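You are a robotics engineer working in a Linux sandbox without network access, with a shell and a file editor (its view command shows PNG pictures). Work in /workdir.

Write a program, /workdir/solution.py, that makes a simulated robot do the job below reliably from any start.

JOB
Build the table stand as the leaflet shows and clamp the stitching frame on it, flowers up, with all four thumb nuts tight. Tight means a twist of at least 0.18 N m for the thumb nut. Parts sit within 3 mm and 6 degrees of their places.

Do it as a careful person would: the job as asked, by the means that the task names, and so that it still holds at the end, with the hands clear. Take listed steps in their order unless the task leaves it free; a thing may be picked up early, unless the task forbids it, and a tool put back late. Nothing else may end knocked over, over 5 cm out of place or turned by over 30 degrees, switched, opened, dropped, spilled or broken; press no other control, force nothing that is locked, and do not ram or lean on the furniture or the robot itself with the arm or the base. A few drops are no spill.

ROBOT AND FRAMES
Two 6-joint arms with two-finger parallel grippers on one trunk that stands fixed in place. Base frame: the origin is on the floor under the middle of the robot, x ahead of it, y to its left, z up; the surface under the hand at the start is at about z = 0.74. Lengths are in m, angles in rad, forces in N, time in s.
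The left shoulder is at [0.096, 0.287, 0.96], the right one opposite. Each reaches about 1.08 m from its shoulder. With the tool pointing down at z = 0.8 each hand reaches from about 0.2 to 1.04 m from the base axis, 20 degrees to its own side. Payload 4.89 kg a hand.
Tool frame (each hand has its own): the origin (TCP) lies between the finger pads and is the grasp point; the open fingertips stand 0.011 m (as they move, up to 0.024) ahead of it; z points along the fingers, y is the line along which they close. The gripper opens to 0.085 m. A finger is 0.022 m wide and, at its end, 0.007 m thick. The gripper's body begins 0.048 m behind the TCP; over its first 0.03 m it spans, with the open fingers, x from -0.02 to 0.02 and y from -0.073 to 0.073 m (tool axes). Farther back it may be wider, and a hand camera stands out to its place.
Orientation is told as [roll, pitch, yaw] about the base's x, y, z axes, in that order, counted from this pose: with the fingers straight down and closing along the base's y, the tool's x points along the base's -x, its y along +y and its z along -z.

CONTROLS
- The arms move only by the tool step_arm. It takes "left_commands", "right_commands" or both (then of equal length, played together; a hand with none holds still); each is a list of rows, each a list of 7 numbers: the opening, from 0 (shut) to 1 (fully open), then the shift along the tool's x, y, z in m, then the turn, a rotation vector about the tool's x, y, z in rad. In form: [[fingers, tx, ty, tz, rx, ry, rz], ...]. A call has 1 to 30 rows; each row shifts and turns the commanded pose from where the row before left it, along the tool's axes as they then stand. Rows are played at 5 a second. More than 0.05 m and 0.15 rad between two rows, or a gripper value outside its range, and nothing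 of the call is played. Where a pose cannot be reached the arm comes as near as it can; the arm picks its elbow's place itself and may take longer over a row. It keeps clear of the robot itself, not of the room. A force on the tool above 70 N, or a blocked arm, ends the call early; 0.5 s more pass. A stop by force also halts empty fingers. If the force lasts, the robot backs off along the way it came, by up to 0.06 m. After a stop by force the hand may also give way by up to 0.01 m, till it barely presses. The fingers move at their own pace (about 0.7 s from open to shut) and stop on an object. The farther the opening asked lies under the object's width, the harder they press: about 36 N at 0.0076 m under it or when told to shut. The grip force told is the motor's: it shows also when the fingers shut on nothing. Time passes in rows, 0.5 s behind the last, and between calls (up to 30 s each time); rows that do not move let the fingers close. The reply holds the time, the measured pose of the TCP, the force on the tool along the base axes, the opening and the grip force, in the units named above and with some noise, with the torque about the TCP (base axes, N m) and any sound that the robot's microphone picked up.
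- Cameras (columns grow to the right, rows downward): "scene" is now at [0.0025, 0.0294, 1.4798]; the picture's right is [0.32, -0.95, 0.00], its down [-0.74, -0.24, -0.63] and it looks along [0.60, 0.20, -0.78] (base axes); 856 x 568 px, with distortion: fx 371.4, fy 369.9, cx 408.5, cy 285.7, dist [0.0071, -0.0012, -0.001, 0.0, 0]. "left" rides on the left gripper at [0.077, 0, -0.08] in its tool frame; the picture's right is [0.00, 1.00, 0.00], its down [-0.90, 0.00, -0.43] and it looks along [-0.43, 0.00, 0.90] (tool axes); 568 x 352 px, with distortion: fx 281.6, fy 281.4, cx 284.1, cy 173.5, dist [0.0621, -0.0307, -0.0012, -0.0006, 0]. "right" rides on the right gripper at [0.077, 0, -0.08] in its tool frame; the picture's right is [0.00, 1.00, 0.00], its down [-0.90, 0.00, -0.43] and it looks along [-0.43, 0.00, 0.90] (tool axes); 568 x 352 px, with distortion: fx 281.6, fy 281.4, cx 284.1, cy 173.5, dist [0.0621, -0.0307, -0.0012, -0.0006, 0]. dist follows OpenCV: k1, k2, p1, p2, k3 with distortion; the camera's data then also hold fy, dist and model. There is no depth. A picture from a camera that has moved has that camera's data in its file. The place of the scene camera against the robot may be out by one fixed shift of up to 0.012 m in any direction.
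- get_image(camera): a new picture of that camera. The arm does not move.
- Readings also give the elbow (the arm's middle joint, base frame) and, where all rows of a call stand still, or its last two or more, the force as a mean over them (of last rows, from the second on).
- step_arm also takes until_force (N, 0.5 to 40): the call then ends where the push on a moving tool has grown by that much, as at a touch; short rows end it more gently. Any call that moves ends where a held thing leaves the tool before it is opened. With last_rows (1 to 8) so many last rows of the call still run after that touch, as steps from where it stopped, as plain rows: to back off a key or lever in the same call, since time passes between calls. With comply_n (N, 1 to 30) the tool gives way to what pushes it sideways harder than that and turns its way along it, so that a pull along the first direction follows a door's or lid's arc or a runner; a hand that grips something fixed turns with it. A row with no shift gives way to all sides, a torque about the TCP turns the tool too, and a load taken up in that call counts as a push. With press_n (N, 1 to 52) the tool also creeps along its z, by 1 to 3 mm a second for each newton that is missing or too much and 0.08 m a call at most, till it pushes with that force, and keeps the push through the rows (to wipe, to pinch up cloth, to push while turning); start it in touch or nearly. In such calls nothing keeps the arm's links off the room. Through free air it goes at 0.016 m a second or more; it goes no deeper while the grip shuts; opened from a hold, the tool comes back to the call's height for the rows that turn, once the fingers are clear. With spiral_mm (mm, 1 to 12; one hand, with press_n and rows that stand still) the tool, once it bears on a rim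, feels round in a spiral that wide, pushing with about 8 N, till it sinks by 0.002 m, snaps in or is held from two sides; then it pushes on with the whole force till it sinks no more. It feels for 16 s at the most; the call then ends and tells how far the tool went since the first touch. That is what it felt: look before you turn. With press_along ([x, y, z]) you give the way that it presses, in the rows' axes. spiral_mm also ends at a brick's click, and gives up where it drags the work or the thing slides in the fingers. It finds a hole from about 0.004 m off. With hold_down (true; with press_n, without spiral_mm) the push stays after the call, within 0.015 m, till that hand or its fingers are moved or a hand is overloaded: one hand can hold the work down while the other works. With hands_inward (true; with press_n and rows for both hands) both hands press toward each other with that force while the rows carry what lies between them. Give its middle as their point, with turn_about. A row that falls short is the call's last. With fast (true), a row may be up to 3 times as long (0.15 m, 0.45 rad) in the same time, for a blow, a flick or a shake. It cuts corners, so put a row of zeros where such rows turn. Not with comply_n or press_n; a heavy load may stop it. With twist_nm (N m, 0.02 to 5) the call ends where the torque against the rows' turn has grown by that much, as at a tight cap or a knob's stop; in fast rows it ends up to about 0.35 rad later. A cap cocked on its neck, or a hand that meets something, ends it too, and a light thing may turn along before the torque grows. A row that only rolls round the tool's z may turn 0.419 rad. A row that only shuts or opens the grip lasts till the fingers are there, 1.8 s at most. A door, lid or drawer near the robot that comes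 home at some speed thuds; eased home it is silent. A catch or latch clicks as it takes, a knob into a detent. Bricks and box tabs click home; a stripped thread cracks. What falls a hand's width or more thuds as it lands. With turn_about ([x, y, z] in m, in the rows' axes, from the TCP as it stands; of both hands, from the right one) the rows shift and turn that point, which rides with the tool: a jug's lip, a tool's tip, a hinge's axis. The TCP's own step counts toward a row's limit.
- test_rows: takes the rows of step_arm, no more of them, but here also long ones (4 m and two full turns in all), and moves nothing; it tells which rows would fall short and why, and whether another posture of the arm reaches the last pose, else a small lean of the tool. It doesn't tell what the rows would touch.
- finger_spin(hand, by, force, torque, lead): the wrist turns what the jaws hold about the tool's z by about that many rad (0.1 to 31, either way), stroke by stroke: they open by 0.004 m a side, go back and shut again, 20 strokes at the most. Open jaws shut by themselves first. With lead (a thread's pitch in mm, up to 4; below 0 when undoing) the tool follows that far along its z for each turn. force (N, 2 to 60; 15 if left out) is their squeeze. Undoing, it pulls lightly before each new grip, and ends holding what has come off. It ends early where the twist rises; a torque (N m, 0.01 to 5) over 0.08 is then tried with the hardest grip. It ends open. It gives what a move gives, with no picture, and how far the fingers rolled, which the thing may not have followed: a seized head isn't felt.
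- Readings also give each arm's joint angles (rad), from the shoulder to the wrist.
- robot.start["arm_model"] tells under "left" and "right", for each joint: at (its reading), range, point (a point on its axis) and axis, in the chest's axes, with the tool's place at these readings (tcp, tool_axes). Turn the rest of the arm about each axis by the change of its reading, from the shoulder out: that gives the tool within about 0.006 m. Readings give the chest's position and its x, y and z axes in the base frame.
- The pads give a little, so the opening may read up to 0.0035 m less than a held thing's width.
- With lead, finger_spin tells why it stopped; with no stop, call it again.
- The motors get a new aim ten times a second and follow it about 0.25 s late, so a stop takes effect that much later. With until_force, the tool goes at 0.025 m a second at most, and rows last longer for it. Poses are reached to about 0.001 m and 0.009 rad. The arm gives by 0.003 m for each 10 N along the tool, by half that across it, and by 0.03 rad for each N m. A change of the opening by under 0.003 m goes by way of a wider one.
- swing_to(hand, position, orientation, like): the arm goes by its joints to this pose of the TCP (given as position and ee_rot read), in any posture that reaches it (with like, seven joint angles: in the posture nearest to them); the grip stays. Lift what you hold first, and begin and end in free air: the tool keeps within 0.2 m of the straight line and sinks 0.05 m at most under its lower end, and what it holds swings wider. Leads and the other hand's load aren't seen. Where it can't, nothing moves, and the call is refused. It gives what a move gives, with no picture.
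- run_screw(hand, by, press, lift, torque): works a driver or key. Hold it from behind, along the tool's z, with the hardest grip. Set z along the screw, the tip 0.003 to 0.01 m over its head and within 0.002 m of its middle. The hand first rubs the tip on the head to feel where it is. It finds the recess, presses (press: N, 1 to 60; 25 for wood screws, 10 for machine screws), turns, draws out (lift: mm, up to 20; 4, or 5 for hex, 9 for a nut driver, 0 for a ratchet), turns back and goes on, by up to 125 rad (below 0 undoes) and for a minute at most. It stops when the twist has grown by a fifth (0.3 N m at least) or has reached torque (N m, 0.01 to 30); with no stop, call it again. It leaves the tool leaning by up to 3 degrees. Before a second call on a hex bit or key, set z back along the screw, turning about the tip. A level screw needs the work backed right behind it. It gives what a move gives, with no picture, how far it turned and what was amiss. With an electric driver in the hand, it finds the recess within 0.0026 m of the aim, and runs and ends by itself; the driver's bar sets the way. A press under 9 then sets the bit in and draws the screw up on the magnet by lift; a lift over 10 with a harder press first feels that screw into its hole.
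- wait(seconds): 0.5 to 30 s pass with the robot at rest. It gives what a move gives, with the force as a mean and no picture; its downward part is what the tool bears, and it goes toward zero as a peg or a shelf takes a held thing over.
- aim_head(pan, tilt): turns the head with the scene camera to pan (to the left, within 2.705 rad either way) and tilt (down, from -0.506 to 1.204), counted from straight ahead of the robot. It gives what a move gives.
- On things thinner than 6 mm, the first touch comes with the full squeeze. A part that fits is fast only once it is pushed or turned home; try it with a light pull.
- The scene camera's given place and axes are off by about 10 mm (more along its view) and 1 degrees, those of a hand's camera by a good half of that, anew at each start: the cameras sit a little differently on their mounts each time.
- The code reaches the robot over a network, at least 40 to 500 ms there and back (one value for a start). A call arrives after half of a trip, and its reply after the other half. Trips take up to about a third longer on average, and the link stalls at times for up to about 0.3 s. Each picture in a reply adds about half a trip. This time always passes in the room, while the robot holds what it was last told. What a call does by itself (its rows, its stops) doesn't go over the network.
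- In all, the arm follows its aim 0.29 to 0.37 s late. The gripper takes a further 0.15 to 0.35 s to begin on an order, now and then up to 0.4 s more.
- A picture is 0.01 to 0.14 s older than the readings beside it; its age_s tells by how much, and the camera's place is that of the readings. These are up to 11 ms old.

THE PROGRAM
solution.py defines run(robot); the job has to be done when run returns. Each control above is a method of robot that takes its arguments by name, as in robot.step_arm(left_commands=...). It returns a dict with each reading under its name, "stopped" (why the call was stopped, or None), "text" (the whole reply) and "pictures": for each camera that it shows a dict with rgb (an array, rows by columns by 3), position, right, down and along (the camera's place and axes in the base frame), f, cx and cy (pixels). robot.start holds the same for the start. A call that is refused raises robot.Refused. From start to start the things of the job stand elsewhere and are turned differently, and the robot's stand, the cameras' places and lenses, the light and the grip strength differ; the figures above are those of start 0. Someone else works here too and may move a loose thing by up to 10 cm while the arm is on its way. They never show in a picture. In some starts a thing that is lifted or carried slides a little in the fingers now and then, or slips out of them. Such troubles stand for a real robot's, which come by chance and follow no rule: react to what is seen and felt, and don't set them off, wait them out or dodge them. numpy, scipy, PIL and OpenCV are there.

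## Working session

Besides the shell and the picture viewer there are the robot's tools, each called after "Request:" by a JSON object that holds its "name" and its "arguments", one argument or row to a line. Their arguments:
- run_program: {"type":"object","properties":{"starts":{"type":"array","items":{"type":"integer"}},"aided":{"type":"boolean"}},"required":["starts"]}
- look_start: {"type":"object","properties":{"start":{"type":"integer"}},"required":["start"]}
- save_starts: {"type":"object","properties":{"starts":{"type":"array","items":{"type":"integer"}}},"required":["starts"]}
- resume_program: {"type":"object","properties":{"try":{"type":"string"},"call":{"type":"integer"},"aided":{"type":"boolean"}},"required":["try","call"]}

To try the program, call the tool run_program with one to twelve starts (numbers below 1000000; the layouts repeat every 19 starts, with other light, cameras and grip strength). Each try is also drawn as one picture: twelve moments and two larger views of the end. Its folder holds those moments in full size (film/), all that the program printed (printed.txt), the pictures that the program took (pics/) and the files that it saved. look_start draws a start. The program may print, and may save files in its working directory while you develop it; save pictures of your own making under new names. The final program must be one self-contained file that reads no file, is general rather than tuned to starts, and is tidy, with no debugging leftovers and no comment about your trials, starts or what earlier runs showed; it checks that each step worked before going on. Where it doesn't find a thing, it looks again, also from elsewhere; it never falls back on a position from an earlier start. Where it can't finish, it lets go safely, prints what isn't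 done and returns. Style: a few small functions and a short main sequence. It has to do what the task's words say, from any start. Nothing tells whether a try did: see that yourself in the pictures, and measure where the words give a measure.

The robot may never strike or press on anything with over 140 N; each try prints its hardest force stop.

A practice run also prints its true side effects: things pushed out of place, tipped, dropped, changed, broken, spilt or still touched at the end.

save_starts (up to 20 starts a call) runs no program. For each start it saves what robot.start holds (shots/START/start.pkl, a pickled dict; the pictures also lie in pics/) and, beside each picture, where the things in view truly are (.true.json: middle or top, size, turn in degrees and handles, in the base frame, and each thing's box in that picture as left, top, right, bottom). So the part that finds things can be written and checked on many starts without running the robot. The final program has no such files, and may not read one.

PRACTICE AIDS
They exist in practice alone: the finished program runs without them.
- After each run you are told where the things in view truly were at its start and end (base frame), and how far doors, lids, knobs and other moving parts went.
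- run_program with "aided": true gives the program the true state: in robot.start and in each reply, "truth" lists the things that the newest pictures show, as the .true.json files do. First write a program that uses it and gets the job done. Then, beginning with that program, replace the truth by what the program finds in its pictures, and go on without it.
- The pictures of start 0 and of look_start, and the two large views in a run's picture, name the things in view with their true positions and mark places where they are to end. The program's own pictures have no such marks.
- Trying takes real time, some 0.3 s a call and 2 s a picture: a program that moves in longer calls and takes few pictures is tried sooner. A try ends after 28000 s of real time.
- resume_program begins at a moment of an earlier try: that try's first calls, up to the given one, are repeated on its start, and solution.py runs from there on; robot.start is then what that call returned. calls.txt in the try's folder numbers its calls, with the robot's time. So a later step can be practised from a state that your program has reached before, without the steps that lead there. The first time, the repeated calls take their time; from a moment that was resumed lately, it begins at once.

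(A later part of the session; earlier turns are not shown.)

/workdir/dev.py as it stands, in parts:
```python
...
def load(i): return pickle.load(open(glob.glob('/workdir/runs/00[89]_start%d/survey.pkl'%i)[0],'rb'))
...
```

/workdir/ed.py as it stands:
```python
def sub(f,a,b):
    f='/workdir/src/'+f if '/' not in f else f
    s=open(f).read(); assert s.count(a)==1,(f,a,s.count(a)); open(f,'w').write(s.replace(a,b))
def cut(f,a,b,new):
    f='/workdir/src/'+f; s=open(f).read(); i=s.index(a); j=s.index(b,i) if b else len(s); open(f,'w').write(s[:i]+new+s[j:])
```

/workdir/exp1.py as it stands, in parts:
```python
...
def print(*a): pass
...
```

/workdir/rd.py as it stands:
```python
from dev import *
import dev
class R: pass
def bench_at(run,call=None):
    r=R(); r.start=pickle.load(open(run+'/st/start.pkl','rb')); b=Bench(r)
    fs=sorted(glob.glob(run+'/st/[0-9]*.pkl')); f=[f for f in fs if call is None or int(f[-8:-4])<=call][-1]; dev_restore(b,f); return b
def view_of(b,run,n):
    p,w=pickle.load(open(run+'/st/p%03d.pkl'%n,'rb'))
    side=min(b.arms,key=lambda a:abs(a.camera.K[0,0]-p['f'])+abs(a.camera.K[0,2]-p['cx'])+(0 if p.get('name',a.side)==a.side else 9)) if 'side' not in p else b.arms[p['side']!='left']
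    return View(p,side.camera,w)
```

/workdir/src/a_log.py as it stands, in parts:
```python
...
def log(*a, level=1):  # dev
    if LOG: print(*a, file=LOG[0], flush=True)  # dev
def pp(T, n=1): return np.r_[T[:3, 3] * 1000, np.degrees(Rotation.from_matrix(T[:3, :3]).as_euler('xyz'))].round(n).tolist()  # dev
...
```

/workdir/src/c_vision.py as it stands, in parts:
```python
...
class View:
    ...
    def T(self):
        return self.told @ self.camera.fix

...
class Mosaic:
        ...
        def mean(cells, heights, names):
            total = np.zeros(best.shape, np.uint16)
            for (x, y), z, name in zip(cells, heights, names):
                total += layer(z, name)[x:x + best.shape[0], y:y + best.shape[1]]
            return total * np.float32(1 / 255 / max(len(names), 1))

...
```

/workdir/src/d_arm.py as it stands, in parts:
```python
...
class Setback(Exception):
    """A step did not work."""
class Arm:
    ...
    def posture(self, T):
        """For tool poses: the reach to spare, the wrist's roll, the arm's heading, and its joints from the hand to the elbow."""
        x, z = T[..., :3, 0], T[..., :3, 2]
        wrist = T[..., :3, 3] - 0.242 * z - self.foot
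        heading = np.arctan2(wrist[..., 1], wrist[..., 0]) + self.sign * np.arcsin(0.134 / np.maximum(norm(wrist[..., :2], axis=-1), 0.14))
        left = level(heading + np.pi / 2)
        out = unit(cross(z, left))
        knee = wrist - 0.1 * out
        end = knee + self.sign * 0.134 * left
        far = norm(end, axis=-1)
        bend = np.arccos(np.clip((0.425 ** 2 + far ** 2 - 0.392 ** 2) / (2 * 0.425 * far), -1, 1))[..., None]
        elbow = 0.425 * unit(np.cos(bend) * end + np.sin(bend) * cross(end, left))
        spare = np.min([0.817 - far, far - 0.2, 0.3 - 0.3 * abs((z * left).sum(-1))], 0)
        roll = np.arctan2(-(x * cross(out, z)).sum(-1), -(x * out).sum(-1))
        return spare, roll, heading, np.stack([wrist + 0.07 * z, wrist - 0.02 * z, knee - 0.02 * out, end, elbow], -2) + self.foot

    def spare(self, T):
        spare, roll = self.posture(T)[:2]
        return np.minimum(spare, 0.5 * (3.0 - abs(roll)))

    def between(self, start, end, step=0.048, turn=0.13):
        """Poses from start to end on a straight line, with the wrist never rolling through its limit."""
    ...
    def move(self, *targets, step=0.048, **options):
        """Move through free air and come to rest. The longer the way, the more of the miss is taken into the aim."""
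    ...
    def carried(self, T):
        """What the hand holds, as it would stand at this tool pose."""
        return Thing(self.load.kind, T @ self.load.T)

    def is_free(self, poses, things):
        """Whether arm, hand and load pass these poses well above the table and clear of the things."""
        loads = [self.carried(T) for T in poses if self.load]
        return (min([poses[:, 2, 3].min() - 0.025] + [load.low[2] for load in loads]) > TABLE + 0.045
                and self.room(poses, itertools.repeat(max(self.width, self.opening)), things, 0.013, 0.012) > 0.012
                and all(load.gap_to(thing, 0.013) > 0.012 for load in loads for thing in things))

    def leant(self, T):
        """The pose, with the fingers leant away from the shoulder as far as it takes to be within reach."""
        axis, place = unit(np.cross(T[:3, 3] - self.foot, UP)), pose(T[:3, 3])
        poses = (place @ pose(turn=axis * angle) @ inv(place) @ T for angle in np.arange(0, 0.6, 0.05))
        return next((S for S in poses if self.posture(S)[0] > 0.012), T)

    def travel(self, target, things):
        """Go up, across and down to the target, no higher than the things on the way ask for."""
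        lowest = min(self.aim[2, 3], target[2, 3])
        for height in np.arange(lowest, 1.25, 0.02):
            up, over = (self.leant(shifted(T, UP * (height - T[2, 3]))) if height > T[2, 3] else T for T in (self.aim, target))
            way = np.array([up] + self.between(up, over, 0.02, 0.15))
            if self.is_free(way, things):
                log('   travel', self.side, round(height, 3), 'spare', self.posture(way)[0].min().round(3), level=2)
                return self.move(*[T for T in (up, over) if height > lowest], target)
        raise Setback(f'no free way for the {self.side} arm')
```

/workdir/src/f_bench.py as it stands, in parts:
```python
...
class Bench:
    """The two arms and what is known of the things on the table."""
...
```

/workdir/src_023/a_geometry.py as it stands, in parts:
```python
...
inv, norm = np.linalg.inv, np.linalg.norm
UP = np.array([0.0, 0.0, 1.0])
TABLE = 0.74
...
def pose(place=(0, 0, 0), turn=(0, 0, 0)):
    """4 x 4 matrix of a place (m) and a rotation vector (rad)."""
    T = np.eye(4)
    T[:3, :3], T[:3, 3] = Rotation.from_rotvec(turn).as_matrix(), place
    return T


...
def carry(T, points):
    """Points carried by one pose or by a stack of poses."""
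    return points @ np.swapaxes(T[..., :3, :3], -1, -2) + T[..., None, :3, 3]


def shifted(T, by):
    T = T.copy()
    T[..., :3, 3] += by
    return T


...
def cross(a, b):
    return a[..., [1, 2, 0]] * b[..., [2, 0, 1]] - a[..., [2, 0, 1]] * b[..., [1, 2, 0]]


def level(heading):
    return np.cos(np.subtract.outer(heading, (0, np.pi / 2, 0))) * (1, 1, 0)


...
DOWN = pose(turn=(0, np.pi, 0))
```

View /workdir/v/body.png

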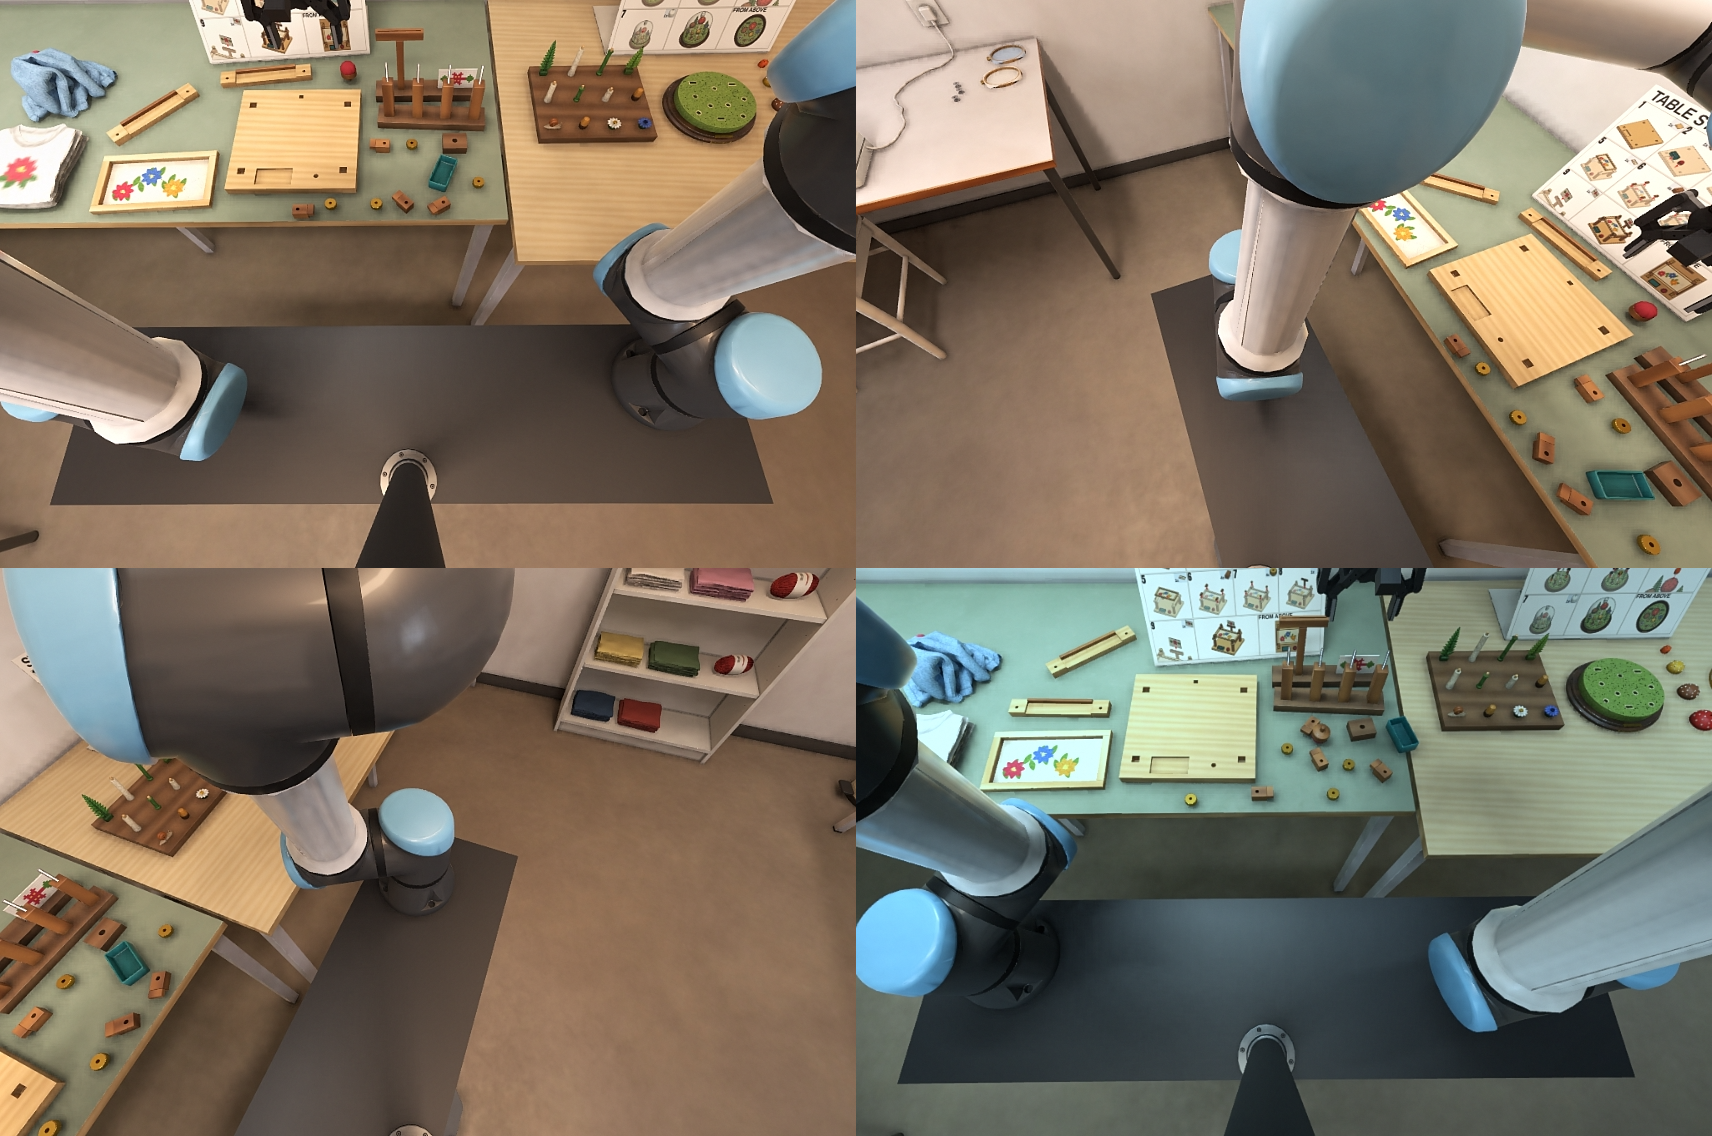

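```bash
cd /workdir && export OMP_NUM_THREADS=1 OPENBLAS_NUM_THREADS=1 && cat > t31.py <<'E'
from rd import *
data=pickle.load(open('v/probe.pkl','rb'))
r=R(); r.start=pickle.load(open('shots/0/start.pkl','rb')); b=Bench(r)
rows=[]
for side,p,k,why in data:
    arm=b.arms[side!='left']
    if 'other' in why:
        J=arm.posture(p[k])[3].copy(); J[:,1]*=arm.sign; print(side,k,len(p),pp(p[k],0),'spare',arm.spare(p[k]).round(3),(J*1000).round().astype(int).tolist())
E
python t31.py
```

```text
left 13 15 [363.0, -291.0, 932.0, -142.0, 8.0, -116.0] spare 0.156 [[259, -262, 1066], [205, -247, 1136], [173, -153, 1065], [302, -114, 1075], [168, 181, 1295]]
left 14 17 [364.0, -206.0, 932.0, 127.0, 29.0, 116.0] spare 0.055 [[219, -220, 1024], [143, -227, 1072], [121, -122, 1015], [253, -92, 1023], [153, 173, 1294]]
left 20 25 [467.0, -304.0, 808.0, 139.0, -15.0, 77.0] spare 0.114 [[349, -311, 934], [288, -315, 1000], [249, -216, 941], [376, -169, 949], [229, 104, 1189]]
left 14 15 [401.0, -332.0, 790.0, 179.0, 33.0, 163.0] spare 0.172 [[311, -307, 935], [264, -295, 1011], [225, -199, 946], [352, -155, 954], [217, 112, 1207]]
left 21 24 [499.0, -212.0, 810.0, -120.0, 15.0, -74.0] spare 0.039 [[362, -274, 894], [291, -307, 937], [249, -196, 911], [376, -148, 914], [236, 103, 1181]]
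left 12 14 [348.0, -285.0, 925.0, 152.0, -2.0, 113.0] spare 0.128 [[275, -320, 1077], [237, -338, 1156], [197, -225, 1141], [328, -189, 1140], [178, 151, 1267]]
left 13 15 [527.0, -287.0, 875.0, 128.0, 40.0, 123.0] spare 0.058 [[377, -302, 957], [298, -310, 1000], [268, -224, 919], [393, -172, 931], [241, 98, 1170]]
left 22 27 [400.0, -128.0, 896.0, 154.0, -50.0, 76.0] spare 0.066 [[299, -225, 996], [246, -276, 1048], [208, -166, 1082], [336, -122, 1075], [185, 174, 1283]]
left 12 14 [530.0, -333.0, 895.0, -172.0, 58.0, -160.0] spare 0.057 [[387, -360, 986], [312, -374, 1034], [277, -275, 972], [404, -228, 980], [238, 84, 1150]]
left 19 21 [422.0, -235.0, 868.0, -141.0, 21.0, -73.0] spare 0.037 [[333, -312, 993], [286, -353, 1059], [244, -239, 1071], [372, -196, 1067], [210, 124, 1225]]
left 11 14 [428.0, -238.0, 855.0, 140.0, 32.0, 130.0] spare 0.083 [[298, -256, 967], [231, -265, 1025], [196, -162, 971], [325, -120, 978], [198, 137, 1246]]
left 14 15 [480.0, -184.0, 862.0, -152.0, 52.0, -115.0] spare 0.048 [[356, -258, 956], [291, -297, 1005], [247, -184, 998], [373, -135, 998], [220, 137, 1234]]
left 12 13 [335.0, -261.0, 867.0, 152.0, 24.0, -145.0] spare 0.028 [[332, -363, 1005], [330, -417, 1077], [285, -316, 1126], [412, -270, 1115], [234, 79, 1144]]
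left 19 23 [424.0, -251.0, 955.0, -133.0, -4.0, -86.0] spare 0.101 [[297, -251, 1071], [230, -251, 1132], [197, -154, 1066], [325, -111, 1074], [179, 181, 1291]]
left 14 15 [351.0, -367.0, 946.0, -144.0, -20.0, -116.0] spare 0.207 [[280, -279, 1076], [243, -234, 1144], [209, -163, 1051], [335, -115, 1064], [186, 174, 1283]]
left 10 14 [405.0, -213.0, 856.0, 169.0, 46.0, -164.0] spare 0.081 [[297, -280, 973], [241, -314, 1034], [203, -199, 1034], [332, -160, 1032], [193, 137, 1248]]
left 10 12 [369.0, -230.0, 945.0, 146.0, 40.0, -179.0] spare 0.087 [[278, -327, 1053], [231, -378, 1110], [200, -268, 1152], [331, -233, 1143], [185, 119, 1233]]
right 16 18 [380.0, 465.0, 896.0, 155.0, 3.0, 143.0] spare 0.061 [[329, -413, 1051], [302, -386, 1133], [260, -293, 1066], [388, -251, 1074], [222, 90, 1173]]
right 28 30 [365.0, 282.0, 834.0, -149.0, -38.0, -24.0] spare 0.143 [[246, -236, 949], [184, -212, 1010], [159, -131, 923], [288, -91, 935], [189, 130, 1243]]
right 12 15 [456.0, 288.0, 847.0, -135.0, 13.0, -129.0] spare 0.084 [[345, -343, 966], [288, -372, 1029], [247, -258, 1016], [376, -217, 1015], [219, 99, 1188]]
right 12 13 [389.0, 147.0, 770.0, -125.0, -12.0, -146.0] spare 0.1 [[326, -276, 865], [294, -343, 915], [259, -248, 984], [385, -199, 971], [230, 96, 1176]]
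right 19 23 [434.0, 213.0, 833.0, -149.0, -38.0, -91.0] spare 0.089 [[347, -306, 948], [301, -354, 1009], [258, -244, 1036], [386, -198, 1029], [222, 112, 1204]]
right 13 14 [531.0, 345.0, 839.0, 157.0, 61.0, 144.0] spare 0.042 [[379, -372, 915], [300, -387, 955], [271, -291, 886], [398, -246, 896], [243, 59, 1089]]
right 17 18 [386.0, 161.0, 814.0, 137.0, 18.0, 88.0] spare 0.086 [[270, -203, 934], [210, -225, 997], [171, -113, 969], [300, -72, 972], [188, 158, 1269]]
right 13 14 [352.0, 244.0, 759.0, -137.0, -5.0, -160.0] spare 0.045 [[322, -359, 884], [306, -419, 949], [267, -318, 1005], [395, -275, 993], [233, 62, 1110]]
right 25 27 [410.0, 301.0, 915.0, -171.0, -38.0, -32.0] spare 0.113 [[307, -333, 1049], [253, -350, 1119], [215, -238, 1091], [345, -200, 1093], [194, 130, 1240]]
right 15 16 [374.0, 412.0, 891.0, 174.0, 27.0, -154.0] spare 0.119 [[311, -360, 1042], [279, -333, 1122], [238, -243, 1052], [366, -199, 1060], [208, 120, 1223]]
right 16 22 [418.0, 389.0, 958.0, -138.0, 21.0, -91.0] spare 0.129 [[303, -344, 1078], [243, -321, 1141], [216, -238, 1056], [344, -197, 1068], [196, 125, 1234]]
right 22 24 [465.0, 555.0, 915.0, -128.0, 15.0, -55.0] spare 0.01 [[369, -456, 1018], [319, -404, 1072], [297, -349, 965], [422, -300, 981], [248, 47, 1036]]
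right 21 22 [362.0, 308.0, 799.0, -163.0, -13.0, -45.0] spare 0.179 [[302, -298, 960], [270, -293, 1044], [223, -190, 999], [352, -146, 1003], [207, 134, 1237]]
right 21 22 [380.0, 325.0, 924.0, -125.0, 10.0, -70.0] spare 0.141 [[253, -261, 1020], [186, -228, 1070], [169, -163, 969], [297, -121, 984], [183, 139, 1254]]
right 19 28 [415.0, 362.0, 878.0, -136.0, 12.0, -73.0] spare 0.178 [[308, -302, 999], [253, -271, 1063], [223, -196, 972], [350, -149, 984], [210, 126, 1227]]
right 11 12 [377.0, 218.0, 871.0, -165.0, 40.0, 151.0] spare 0.114 [[304, -309, 999], [267, -356, 1065], [227, -245, 1095], [356, -204, 1087], [200, 125, 1232]]
right 12 16 [482.0, 333.0, 891.0, 149.0, 40.0, 130.0] spare 0.086 [[352, -349, 1003], [284, -357, 1061], [249, -255, 1004], [377, -212, 1011], [221, 100, 1189]]
right 24 29 [393.0, 435.0, 845.0, -165.0, -14.0, -18.0] spare 0.065 [[342, -405, 1006], [315, -389, 1091], [269, -290, 1036], [398, -247, 1042], [229, 86, 1162]]
right 13 17 [408.0, 340.0, 873.0, 168.0, 41.0, 172.0] spare 0.135 [[294, -319, 1000], [235, -309, 1067], [204, -214, 997], [333, -174, 1006], [198, 120, 1227]]
right 12 15 [420.0, 281.0, 802.0, -155.0, 28.0, -157.0] spare 0.12 [[323, -319, 939], [272, -339, 1011], [231, -227, 987], [360, -185, 988], [214, 108, 1204]]
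right 12 13 [389.0, 242.0, 788.0, 159.0, 36.0, 141.0] spare 0.115 [[276, -252, 918], [217, -258, 986], [181, -152, 937], [311, -113, 942], [199, 125, 1233]]
right 12 17 [480.0, 284.0, 821.0, -166.0, 45.0, -177.0] spare 0.088 [[361, -319, 940], [299, -337, 1003], [257, -230, 964], [385, -183, 968], [230, 103, 1186]]
right 25 28 [376.0, 235.0, 815.0, 156.0, -34.0, -23.0] spare 0.084 [[323, -333, 947], [296, -384, 1015], [254, -276, 1053], [382, -233, 1044], [220, 96, 1183]]
right 14 17 [450.0, 367.0, 828.0, -168.0, 32.0, -152.0] spare 0.109 [[356, -354, 971], [306, -348, 1046], [264, -250, 986], [392, -204, 993], [230, 100, 1181]]
right 13 16 [462.0, 376.0, 954.0, -151.0, 39.0, -138.0] spare 0.084 [[335, -375, 1070], [269, -374, 1131], [238, -276, 1066], [367, -235, 1074], [209, 101, 1198]]
right 17 21 [423.0, 428.0, 901.0, 136.0, -23.0, 109.0] spare 0.134 [[326, -344, 1015], [275, -299, 1075], [249, -236, 975], [374, -186, 989], [222, 108, 1199]]
right 22 27 [419.0, 456.0, 797.0, -129.0, 21.0, -56.0] spare 0.118 [[330, -350, 898], [282, -294, 950], [260, -244, 842], [384, -191, 858], [245, 70, 1115]]
right 11 13 [387.0, 285.0, 953.0, -147.0, 37.0, -128.0] spare 0.104 [[260, -273, 1068], [193, -267, 1129], [166, -171, 1059], [297, -134, 1069], [168, 167, 1284]]
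right 18 21 [399.0, 531.0, 853.0, 134.0, -8.0, 145.0] spare 0.061 [[342, -419, 971], [312, -361, 1033], [281, -301, 932], [406, -252, 946], [243, 66, 1108]]
right 17 20 [460.0, 304.0, 855.0, 135.0, 5.0, 90.0] spare 0.103 [[338, -313, 976], [274, -318, 1039], [237, -218, 981], [365, -173, 988], [217, 115, 1210]]
right 13 14 [341.0, 247.0, 825.0, -155.0, -14.0, -113.0] spare 0.137 [[287, -309, 976], [259, -341, 1055], [216, -228, 1064], [345, -189, 1059], [197, 128, 1236]]
right 14 16 [408.0, 370.0, 855.0, -169.0, 24.0, -164.0] spare 0.078 [[332, -382, 1009], [293, -388, 1089], [250, -280, 1055], [379, -240, 1057], [217, 95, 1183]]
right 19 22 [495.0, 364.0, 858.0, -138.0, -15.0, -87.0] spare 0.057 [[380, -391, 982], [319, -405, 1047], [279, -298, 1005], [407, -254, 1010], [237, 76, 1136]]
right 21 29 [455.0, 205.0, 851.0, -147.0, -36.0, -80.0] spare 0.081 [[348, -273, 968], [293, -308, 1029], [247, -196, 1023], [374, -148, 1022], [216, 138, 1237]]
right 16 21 [373.0, 439.0, 824.0, 141.0, -20.0, 122.0] spare 0.145 [[306, -343, 950], [271, -293, 1017], [239, -225, 921], [365, -178, 935], [225, 95, 1179]]
right 19 24 [386.0, 354.0, 890.0, -142.0, -2.0, -72.0] spare 0.157 [[284, -326, 1026], [231, -311, 1098], [199, -217, 1029], [329, -178, 1037], [191, 128, 1240]]
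right 23 26 [433.0, 264.0, 849.0, -131.0, -19.0, -67.0] spare 0.106 [[299, -247, 957], [230, -238, 1013], [201, -152, 932], [328, -106, 943], [208, 129, 1232]]
right 16 21 [374.0, 430.0, 816.0, 170.0, 15.0, -169.0] spare 0.081 [[337, -393, 980], [318, -374, 1066], [269, -276, 1012], [397, -232, 1017], [231, 90, 1167]]
right 17 18 [411.0, 496.0, 869.0, -170.0, 20.0, -113.0] spare 0.015 [[359, -453, 1028], [332, -431, 1110], [288, -336, 1049], [416, -292, 1056], [241, 57, 1087]]
right 13 15 [353.0, 272.0, 806.0, 148.0, 15.0, 133.0] spare 0.182 [[261, -237, 947], [213, -218, 1021], [177, -126, 949], [305, -84, 959], [193, 146, 1256]]
right 21 24 [476.0, 496.0, 904.0, -131.0, 14.0, -66.0] spare 0.045 [[368, -419, 1013], [312, -379, 1071], [287, -315, 970], [413, -266, 985], [242, 65, 1107]]
right 26 28 [415.0, 525.0, 914.0, -132.0, -3.0, -30.0] spare 0.06 [[346, -416, 1028], [309, -360, 1088], [281, -301, 985], [406, -252, 1000], [237, 76, 1135]]
right 15 19 [435.0, 428.0, 807.0, 150.0, 31.0, 165.0] spare 0.111 [[339, -364, 934], [289, -330, 1000], [257, -254, 911], [383, -206, 923], [235, 80, 1146]]
right 12 15 [364.0, 279.0, 904.0, -177.0, 38.0, -164.0] spare 0.15 [[260, -259, 1040], [206, -248, 1111], [173, -151, 1045], [302, -112, 1053], [172, 174, 1288]]
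right 16 18 [356.0, 439.0, 878.0, 133.0, 5.0, -180.0] spare 0.164 [[346, -313, 995], [341, -247, 1055], [295, -189, 959], [415, -128, 973], [246, 133, 1212]]
right 13 16 [410.0, 334.0, 947.0, -141.0, 21.0, -117.0] spare 0.105 [[292, -340, 1071], [229, -343, 1136], [198, -238, 1084], [329, -203, 1090], [186, 129, 1243]]
right 14 19 [407.0, 368.0, 866.0, -171.0, 25.0, -154.0] spare 0.103 [[330, -362, 1020], [290, -359, 1101], [247, -256, 1052], [376, -213, 1057], [214, 111, 1208]]
right 12 15 [381.0, 285.0, 837.0, 166.0, 33.0, 163.0] spare 0.156 [[282, -270, 977], [230, -263, 1051], [193, -164, 990], [322, -123, 997], [193, 144, 1254]]
right 14 17 [427.0, 351.0, 813.0, -151.0, 18.0, -110.0] spare 0.133 [[332, -338, 956], [283, -331, 1031], [243, -233, 971], [371, -189, 978], [221, 104, 1193]]
right 11 13 [495.0, 230.0, 800.0, -133.0, 42.0, -141.0] spare 0.044 [[355, -279, 887], [282, -305, 933], [243, -198, 891], [370, -151, 896], [236, 95, 1170]]
right 18 20 [386.0, 381.0, 857.0, 148.0, -32.0, 94.0] spare 0.165 [[302, -297, 981], [258, -253, 1046], [226, -185, 951], [352, -135, 964], [215, 125, 1223]]
right 21 27 [467.0, 332.0, 886.0, -133.0, -12.0, -73.0] spare 0.115 [[340, -318, 1001], [273, -311, 1062], [241, -222, 985], [368, -175, 996], [217, 116, 1211]]
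right 12 14 [348.0, 197.0, 836.0, -151.0, -10.0, -118.0] spare 0.155 [[286, -261, 984], [254, -294, 1061], [209, -181, 1067], [338, -139, 1063], [189, 159, 1270]]
```

```bash
cd /workdir && export OMP_NUM_THREADS=1 OPENBLAS_NUM_THREADS=1 && cat > t31.py <<'E'
from rd import *
data=pickle.load(open('v/probe.pkl','rb'))
r=R(); r.start=pickle.load(open('shots/0/start.pkl','rb')); b=Bench(r)
ok,bad,why_=[],[],[]
for side,p,k,why in data:
    arm=b.arms[side!='left']
    sp,roll,_,J=arm.posture(p); J=J*(1,arm.sign,1)
    for i in range(min(k+1,len(p))):
        if sp[i]>0.008:
            if i==k: bad.append((J[i],why,sp[i]))
            elif i==len(p)-1 or i>k-3: ok.append(J[i])
ok=np.array(ok); B=np.array([x[0] for x in bad]); print(len(ok),len(B))
def pts(J): 
    L=np.linspace(J[:,:-1],J[:,1:],7); return np.moveaxis(L,0,2)  # n,seg,7,3
def boxgap(P,lo,hi): return np.maximum(np.array(lo)-P,P-np.array(hi)).max(-1)
rad=np.array([.057,.057,.075,.075])[:,None]
def gap(J,boxes): P=pts(J); return np.min([(boxgap(P,lo,hi)-rad).min((1,2)) for lo,hi in boxes],0)
for name,boxes in {
 'a':[((-1,-1,0),(.21,1,.80)),((-1,-1,0),(.26,-.24,1.15))],
 'b':[((-1,-1,0),(.22,1,.80)),((-1,-1,0),(.27,-.20,1.15))],
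 'c':[((-1,-1,0),(.22,1,.80)),((-1,-1,0),(.26,-.20,1.15)),((-1,-1,0),(.14,1,1.05))],
 'd':[((-1,-1,0),(.22,1,.80)),((-1,-1,0),(.25,-.20,1.15)),((-1,-1,0),(.15,1,1.05))],
 'e':[((-1,-1,0),(.22,1,.80)),((-1,-1,0),(.25,-.18,1.15)),((-1,-1,0),(.17,1,1.05))],
 }.items():
    g=gap(B,boxes); print(name,'missed',(g>0.0015).sum(),'false',(gap(ok,boxes)<0.0015).mean().round(3))
    for (J,why,sp),x in zip(bad,g):
        if x>.0015: print('   ',round(x,3),why[-12:],round(sp,3),(J*1000).round().astype(int).tolist())
E
python t31.py
```

```text
1289 88
a missed 5 false 0.227
    0.044 robot's body 0.025 [[302, 202, 901], [272, 131, 946], [175, 203, 958], [257, 311, 954], [220, 332, 1344]]
    0.065 robot's body 0.038 [[293, -80, 954], [224, -118, 997], [175, -9, 973], [299, 46, 975], [190, 217, 1310]]
    0.021 robot's body 0.045 [[351, -22, 881], [288, -66, 928], [224, 32, 896], [337, 106, 900], [252, 202, 1270]]
    0.065 robot's body 0.041 [[312, 54, 922], [262, -7, 967], [191, 91, 980], [301, 170, 976], [196, 279, 1337]]
    0.129 robot's body 0.032 [[279, 165, 986], [229, 105, 1031], [144, 190, 1012], [240, 285, 1013], [124, 372, 1377]]
b missed 5 false 0.268
    0.044 robot's body 0.025 [[302, 202, 901], [272, 131, 946], [175, 203, 958], [257, 311, 954], [220, 332, 1344]]
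    0.025 robot's body 0.038 [[293, -80, 954], [224, -118, 997], [175, -9, 973], [299, 46, 975], [190, 217, 1310]]
    0.021 robot's body 0.045 [[351, -22, 881], [288, -66, 928], [224, 32, 896], [337, 106, 900], [252, 202, 1270]]
    0.065 robot's body 0.041 [[312, 54, 922], [262, -7, 967], [191, 91, 980], [301, 170, 976], [196, 279, 1337]]
    0.129 robot's body 0.032 [[279, 165, 986], [229, 105, 1031], [144, 190, 1012], [240, 285, 1013], [124, 372, 1377]]
c missed 1 false 0.46
    0.009 robot's body 0.045 [[351, -22, 881], [288, -66, 928], [224, 32, 896], [337, 106, 900], [252, 202, 1270]]
d missed 0 false 0.49
e missed 0 false 0.594
```

```bash
cd /workdir && export OMP_NUM_THREADS=1 OPENBLAS_NUM_THREADS=1 && cat > t32.py <<'E'
from rd import *
data=pickle.load(open('v/probe.pkl','rb'))
r=R(); r.start=pickle.load(open('shots/0/start.pkl','rb')); b=Bench(r)
def pts(J): 
    L=np.linspace(J[:,:-1],J[:,1:],7); return np.moveaxis(L,0,2)
def boxgap(P,lo,hi): return np.maximum(np.array(lo)-P,P-np.array(hi)).max(-1)
rad=np.array([.057,.057,.075,.075])[:,None]
def gap(J,boxes): P=pts(J); return np.min([(boxgap(P,lo,hi)-rad).min((1,2)) for lo,hi in boxes],0)
boxes=[((-1,-1,0),(.21,1,.80)),((-1,-1,0),(.26,-.24,1.15))]
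out=[]
for side,p,k,why in data:
    arm=b.arms[side!='left']
    sp,roll,hd,J=arm.posture(p); g=gap(J*(1,arm.sign,1),boxes)
    for i in range(min(k+1,len(p))):
        if sp[i]>0.008 and g[i]>.0015 and (i>=k-2 or i==len(p)-1):
            zl=p[i][:3,2]@level(hd[i]+np.pi/2)*arm.sign
            cam=carry(p[i],np.array([[.09,0,-.09],[0,0,-.1]])); fore=np.linspace(J[i,3],J[i,4],20)
            d=norm(cam[:,None]-fore,axis=2).min(1)
            out.append((i==k,zl,roll[i]*arm.sign,*d,*J[i,2]*(1,arm.sign,1),sp[i]))
out=np.array(out); np.set_printoptions(precision=3)
print(out[out[:,0]>0]); o=out[out[:,0]==0]; print(len(o),(abs(o[:,1])>.84).sum()); print(o[abs(o[:,1])>.84])
E
python t32.py | cut -c1-120 | head -90
```

```text
[[ 1.     0.858 -1.91   0.136  0.124  0.175  0.203  0.958  0.025]
 [ 1.     0.875  1.107  0.161  0.122  0.175 -0.009  0.973  0.038]
 [ 1.     0.85   1.108  0.167  0.126  0.224  0.032  0.896  0.045]
 [ 1.     0.862  1.046  0.16   0.124  0.191  0.091  0.98   0.041]
 [ 1.     0.865  1.198  0.169  0.123  0.144  0.19   1.012  0.032]]
997 23
[[ 0.    -0.854  0.507  0.29   0.284  0.296  0.356  1.062  0.044]
 [ 0.    -0.879  0.457  0.29   0.286  0.293  0.363  1.051  0.033]
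 [ 0.     0.845  2.909  0.213  0.126  0.22   0.152  0.98   0.047]
 [ 0.     0.864  3.023  0.208  0.123  0.214  0.153  0.967  0.041]
 [ 0.     0.879  0.224  0.091  0.121  0.293  0.198  0.984  0.036]
 [ 0.    -0.859 -0.375  0.27   0.284  0.38   0.547  1.048  0.042]
 [ 0.     0.86   0.641  0.131  0.124  0.185  0.137  0.963  0.042]
 [ 0.     0.846  1.294  0.179  0.126  0.33   0.433  0.965  0.046]
 [ 0.     0.861 -0.876  0.056  0.124  0.27   0.308  0.971  0.017]
 [ 0.     0.85   1.738  0.2    0.126  0.125 -0.002  1.078  0.045]
 [ 0.     0.865 -1.061  0.068  0.123  0.106 -0.048  0.997  0.041]
 [ 0.    -0.864  0.989  0.308  0.285  0.337  0.442  1.041  0.041]
 [ 0.    -0.889  0.989  0.308  0.286  0.337  0.452  1.032  0.033]
 [ 0.    -0.871  2.088  0.337  0.285  0.27   0.227  0.975  0.039]
 [ 0.    -0.892  2.211  0.339  0.286  0.263  0.226  0.952  0.032]
 [ 0.     0.857  2.474  0.215  0.124  0.284 -0.068  0.921  0.043]
 [ 0.    -0.856 -2.027  0.301  0.284  0.275  0.201  0.979  0.043]
 [ 0.     0.867  0.358  0.106  0.123  0.227  0.159  1.054  0.04 ]
 [ 0.     0.908  0.413  0.099  0.117  0.213  0.162  1.031  0.028]
 [ 0.     0.871  0.132  0.086  0.122  0.115 -0.046  0.982  0.039]
 [ 0.     0.871  2.157  0.209  0.122  0.088  0.144  0.959  0.039]
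 [ 0.     0.884  2.801  0.21   0.12   0.166  0.055  0.885  0.035]
 [ 0.     0.859  0.45   0.116  0.124  0.274  0.172  0.878  0.042]]
```

```bash
cd /workdir && grep -h "travel" runs/02[234]_start*/log.txt | awk '{print $5}' | sort -n | awk '{a[NR]=$1} END{print NR; for(i=1;i<=30;i++) printf "%s ", a[i]; print ""}'; grep -n "spare -\|fell short" runs/02[234]_start*/log.txt | cut -c1-150 | head -60
```

```text
2539
-0.072 -0.069 0.012 0.013 0.013 0.015 0.015 0.016 0.017 0.017 0.017 0.017 0.018 0.019 0.019 0.019 0.02 0.02 0.02 0.02 0.02 0.02 0.02 0.02 0.02 0.021 0.021 0.021 0.021 0.021 
runs/024_start200/log.txt:213:SETBACK the left arm fell short
runs/024_start200/log.txt:257:SETBACK the left arm fell short
runs/024_start200/log.txt:301:SETBACK the left arm fell short
runs/024_start200/log.txt:345:SETBACK the left arm fell short
runs/024_start200/log.txt:389:SETBACK the left arm fell short
runs/024_start206/log.txt:282:SETBACK the left arm fell short
runs/024_start206/log.txt:324:SETBACK the left arm fell short
runs/024_start206/log.txt:365:SETBACK the left arm fell short
runs/024_start206/log.txt:407:SETBACK the left arm fell short
runs/024_start206/log.txt:448:SETBACK the left arm fell short
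runs/024_start208/log.txt:290:   travel left 0.88 spare -0.072
runs/024_start208/log.txt:292:SETBACK the left arm fell short
runs/024_start208/log.txt:294:SETBACK the left arm fell short
runs/024_start208/log.txt:296:SETBACK the left arm fell short
runs/024_start208/log.txt:298:SETBACK the left arm fell short
runs/024_start208/log.txt:300:SETBACK the left arm fell short
runs/024_start208/log.txt:302:SETBACK the left arm fell short
runs/024_start208/log.txt:304:   travel left 0.931 spare -0.069
runs/024_start210/log.txt:147:SETBACK the left arm fell short
runs/024_start210/log.txt:149:SETBACK the left arm fell short
runs/024_start210/log.txt:151:SETBACK the left arm fell short
runs/024_start210/log.txt:153:SETBACK the left arm fell short
runs/024_start210/log.txt:155:SETBACK the left arm fell short
runs/024_start210/log.txt:157:SETBACK the left arm fell short
runs/024_start211/log.txt:279:SETBACK the right arm fell short
runs/024_start211/log.txt:281:SETBACK the right arm fell short
runs/024_start211/log.txt:283:SETBACK the right arm fell short
runs/024_start211/log.txt:285:SETBACK the right arm fell short
runs/024_start211/log.txt:287:SETBACK the right arm fell short
```

```bash
cd /workdir && export OMP_NUM_THREADS=1 OPENBLAS_NUM_THREADS=1 && cat > t32.py <<'E'
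from rd import *
data=pickle.load(open('v/probe.pkl','rb'))
r=R(); r.start=pickle.load(open('shots/0/start.pkl','rb')); b=Bench(r)
bad,ok=[],[]
for side,p,k,why in data:
    arm=b.arms[side!='left']
    sp,roll,hd,J=arm.posture(p); J=J*(1,arm.sign,1)
    zl=(p[:,:3,2]*level(hd+np.pi/2)).sum(1)*arm.sign; sp=np.minimum(sp,.25-.3*zl)
    for i in range(min(k+1,len(p))):
        if sp[i]>-0.005 and (i>=k-2 or i==len(p)-1): (bad if i==k else ok).append(J[i,:4])
bad,ok=np.array(bad),np.array(ok); print(len(bad),len(ok))
res=[]
for x1,z1,x2,y2 in itertools.product(np.arange(.22,.34,.01),np.arange(.84,.92,.01),np.arange(.26,.36,.01),np.arange(.08,.24,.02)):
    f=lambda J:np.minimum(np.maximum(J[...,0]-x1,J[...,2]-z1),np.maximum(J[...,0]-x2,J[...,1]+y2)).min(-1)
    res.append(((f(bad)>-.005).sum(),(f(ok)<.008).mean().round(3),x1,z1,x2,y2))
for m in range(4): print(np.array(sorted(r for r in res if r[0]==m)[:4]))
E
python t32.py | cut -c1-120 | head -90
```

```text
80 1316
[[0.   0.18 0.22 0.86 0.31 0.18]
 [0.   0.18 0.23 0.86 0.31 0.18]
 [0.   0.18 0.24 0.86 0.31 0.18]
 [0.   0.18 0.27 0.85 0.31 0.18]]
[[1.   0.16 0.22 0.86 0.31 0.2 ]
 [1.   0.17 0.23 0.86 0.31 0.2 ]
 [1.   0.17 0.24 0.86 0.31 0.2 ]
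 [1.   0.17 0.22 0.86 0.3  0.18]]
[[2.   0.14 0.22 0.86 0.31 0.22]
 [2.   0.15 0.23 0.86 0.31 0.22]
 [2.   0.15 0.24 0.86 0.31 0.22]
 [2.   0.15 0.27 0.85 0.31 0.22]]
[[3.   0.14 0.22 0.85 0.31 0.22]
 [3.   0.14 0.23 0.85 0.31 0.22]
 [3.   0.15 0.24 0.85 0.31 0.22]
 [3.   0.15 0.25 0.85 0.31 0.22]]
```

```bash
cd /workdir && cp -r src src_024 && cat ed.py && python - <<'E'
from ed import *
sub('d_arm','''        """For tool poses: the reach to spare, the wrist's roll, the arm's heading, and its joints from the hand to the elbow."""''',
'''        """For tool poses: the room to spare within the arm's reach and off the robot's own body and other shoulder,
        the wrist's roll, the arm's heading, and its joints from the hand to the elbow."""''')
sub('d_arm','''        spare = np.min([0.817 - far, far - 0.2, 0.3 - 0.3 * abs((z * left).sum(-1))], 0)
        roll = np.arctan2(-(x * cross(out, z)).sum(-1), -(x * out).sum(-1))
        return spare, roll, heading, np.stack([wrist + 0.07 * z, wrist - 0.02 * z, knee - 0.02 * out, end, elbow], -2) + self.foot
''','''        joints = np.stack([wrist + 0.07 * z, wrist - 0.02 * z, knee - 0.02 * out, end, elbow], -2) + self.foot
        ahead, aside, high = np.moveaxis(joints[..., :4, :], -1, 0)
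        clear = np.minimum(np.maximum(ahead - 0.27, high - 0.86), np.maximum(ahead - 0.31, self.sign * aside + 0.18)).min(-1)
        spare = np.min([0.817 - far, far - 0.2, 0.275 - 0.3 * abs(self.sign * (z * left).sum(-1) + 0.08), clear], 0)
        return spare, np.arctan2(-(x * cross(out, z)).sum(-1), -(x * out).sum(-1)), heading, joints
''')
sub('d_arm','''        """Whether arm, hand and load pass these poses well above the table and clear of the things."""
        loads = [self.carried(T) for T in poses if self.load]
        return (min([poses[:, 2, 3].min() - 0.025] + [load.low[2] for load in loads]) > TABLE + 0.045
''','''        """Whether arm, hand and load can pass these poses, well above the table and clear of the things."""
        loads = [self.carried(T) for T in poses if self.load]
        return (self.posture(poses)[0].min() > min(self.posture(poses[0])[0], 0) - 0.005
                and min([poses[:, 2, 3].min() - 0.025] + [load.low[2] for load in loads]) > TABLE + 0.045
''')
cut('d_arm','''    def travel(self''','''        raise Setback(f'no free way''','''    def travel(self, target, things):
        """Go up, across and down to the target, no higher than the things on the way ask for; if need be by a detour."""
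        lowest = min(self.aim[2, 3], target[2, 3])
        for detour, height in itertools.product(([], [pose((0.62, 0.2 * self.sign, 0)) @ DOWN]), np.arange(lowest, 1.25, 0.02)):
            stops = [self.leant(shifted(T, UP * (height - T[2, 3]))) if height > T[2, 3] else T for T in (self.aim, *detour, target)]
            way = np.array(sum((self.between(*ends, 0.02, 0.15) for ends in itertools.pairwise(stops)), stops[:1]))
            if self.is_free(way, things):
                log('   travel', self.side, round(height, 3), 'spare', self.posture(way)[0].min().round(3), 'detour' * len(detour), level=2)
                return self.move(*(stops if height > lowest else stops[1:-1]), target)
''')
E
tail -18 src/d_arm.py; python --version
```

```text
def sub(f,a,b):
    f='/workdir/src/'+f if '/' not in f else f
    s=open(f).read(); assert s.count(a)==1,(f,a,s.count(a)); open(f,'w').write(s.replace(a,b))
def cut(f,a,b,new):
    f='/workdir/src/'+f; s=open(f).read(); i=s.index(a); j=s.index(b,i) if b else len(s); open(f,'w').write(s[:i]+new+s[j:])
                and all(load.gap_to(thing, 0.013) > 0.012 for load in loads for thing in things))

    def leant(self, T):
        """The pose, with the fingers leant away from the shoulder as far as it takes to be within reach."""
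        axis, place = unit(np.cross(T[:3, 3] - self.foot, UP)), pose(T[:3, 3])
        poses = (place @ pose(turn=axis * angle) @ inv(place) @ T for angle in np.arange(0, 0.6, 0.05))
        return next((S for S in poses if self.posture(S)[0] > 0.012), T)

    def travel(self, target, things):
        """Go up, across and down to the target, no higher than the things on the way ask for."""
        lowest = min(self.aim[2, 3], target[2, 3])
        for height in np.arange(lowest, 1.25, 0.02):
            up, over = (self.leant(shifted(T, UP * (height - T[2, 3]))) if height > T[2, 3] else T for T in (self.aim, target))
            way = np.array([up] + self.between(up, over, 0.02, 0.15))
            if self.is_free(way, things):
                log('   travel', self.side, round(height, 3), 'spare', self.posture(way)[0].min().round(3), level=2)
                return self.move(*[T for T in (up, over) if height > lowest], target)
        raise Setback(f'no free way for the {self.side} arm')
Python 3.13.15Traceback (most recent call last):
  File "<stdin>", line 2, in <module>
  File "/workdir/ed.py", line 3, in sub
    s=open(f).read(); assert s.count(a)==1,(f,a,s.count(a)); open(f,'w').write(s.replace(a,b))
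      ~~~~^^^
FileNotFoundError: [Errno 2] No such file or directory: '/workdir/src/d_arm'
```

```bash
cd /workdir && sed -n 150,222p runs/024_start200/log.txt | cut -c1-220 | grep -v "mount\|miss\| pic "
```

```text
    peck 2 [1.24, -0.51, 7.3, 0.14, -0.18, -0.0] F [ 0.4 -1.2 -0.8] M [-0.05 -0.02  0.02] 170.3
    lower [0.29, 0.32, 0.3, 0.26, -0.38, -0.0] [1.7 1.3 4.2] [-0.05 -0.08  0.01] 172.4 False
    borne True 0.3020252578815885
  placed pincushion 0.83 [0.0, 0.1, 0.0, 0.0, 0.0, -0.0] of 0.83 0.84
==== call 74 cpu 33 real 261
leg [115.0, 97.0, 7.0, 0.0, 0.0, 0.0] True 0.0 left [696.2, -0.0, 743.7, 0.0, 0.0, -90.1] [0.0, -0.0, 103.1, 180.0, 0.0, 0.0] 0.042 
   travel right 0.872 spare 0.158
   travel left 0.922 spare 0.135
  seen 0.76 [-1.3, -0.5, 0.0, 0.0, 0.0, 1.6]
  gripped 24.1 of 24.0 [-0.9 -0.9  0.2] 193.9 20.0
   travel left 0.897 spare 0.11
DROP leg [775.0, 85.4, 923.4, -179.8, 0.2, -179.0]
SETBACK dev drop
   travel left 0.968 spare 0.09
   travel left 0.97 spare 0.09
   travel left 0.96 spare 0.036
   travel left 0.959 spare 0.036
  review board 0.83 [-0.1, -1.2, 0.0, 0.0, 0.0, 0.1]
  review leg rack 0.85 [-0.6, -0.7, 0.0, 0.0, 0.0, 0.1]
  review post rack 0.84 [-0.3, -0.6, 0.0, 0.0, 0.0, 0.2]
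  review side bar 0.88 [0.7, -1.0, 0.0, 0.0, 0.0, 0.0]
  review holder 0.83 [-0.2, -0.5, 0.0, 0.0, 0.0, 0.0]
  review toe clamp 0.78 [0.1, 0.7, 0.0, 0.0, 0.0, -0.3]
  review toe clamp 0.74 [-0.2, 0.3, 0.0, 0.0, 0.0, 0.2]
  review toe clamp 0.82 [-0.3, 0.2, 0.0, 0.0, 0.0, 0.3]
  review thumb nut 0.77 [-1.1, -0.4, 0.0, 0.0, 0.0, -0.1]
  review thumb nut 0.84 [-1.1, 0.2, 0.0, 0.0, 0.0, 0.6]
  review thumb nut 0.74 [-0.5, -0.3, 0.0, 0.0, 0.0, 0.3]
  review thumb nut 0.75 [-0.5, -0.9, 0.0, 0.0, 0.0, 2.2]
  review leg 0.67 [0.2, 0.3, 0.0, 0.0, 0.0, -0.6]
  review leg 0.74 [0.4, -0.2, 0.0, 0.0, 0.0, -3.4]
  review chart post 0.53 [0.1, 0.3, 0.0, 0.0, 0.0, 0.7]
  review card 0.63 [-0.5, 0.5, 0.0, 0.0, 0.0, 2.9]
TRUTH 160 {'name': 'stand leg', 'centre': [0.767, 0.005, 0.941], 'size': [0.024, 0.024, 0.148], 'yaw': -86.0, 'tilt': 10, 'foot_top_z': [0.866, 1.016]}
==== call 93 cpu 36 real 308
   travel left 0.947 spare 0.07
  in hand 0.56 [0.4, -0.1, -0.0, -0.0, -0.0, -8.2] of 0.56
  tip 0.14 62 [-0.6   0.08  0.01]
SETBACK the left arm fell short
   travel left 0.905 spare 0.118
   travel left 0.97 spare 0.118
```

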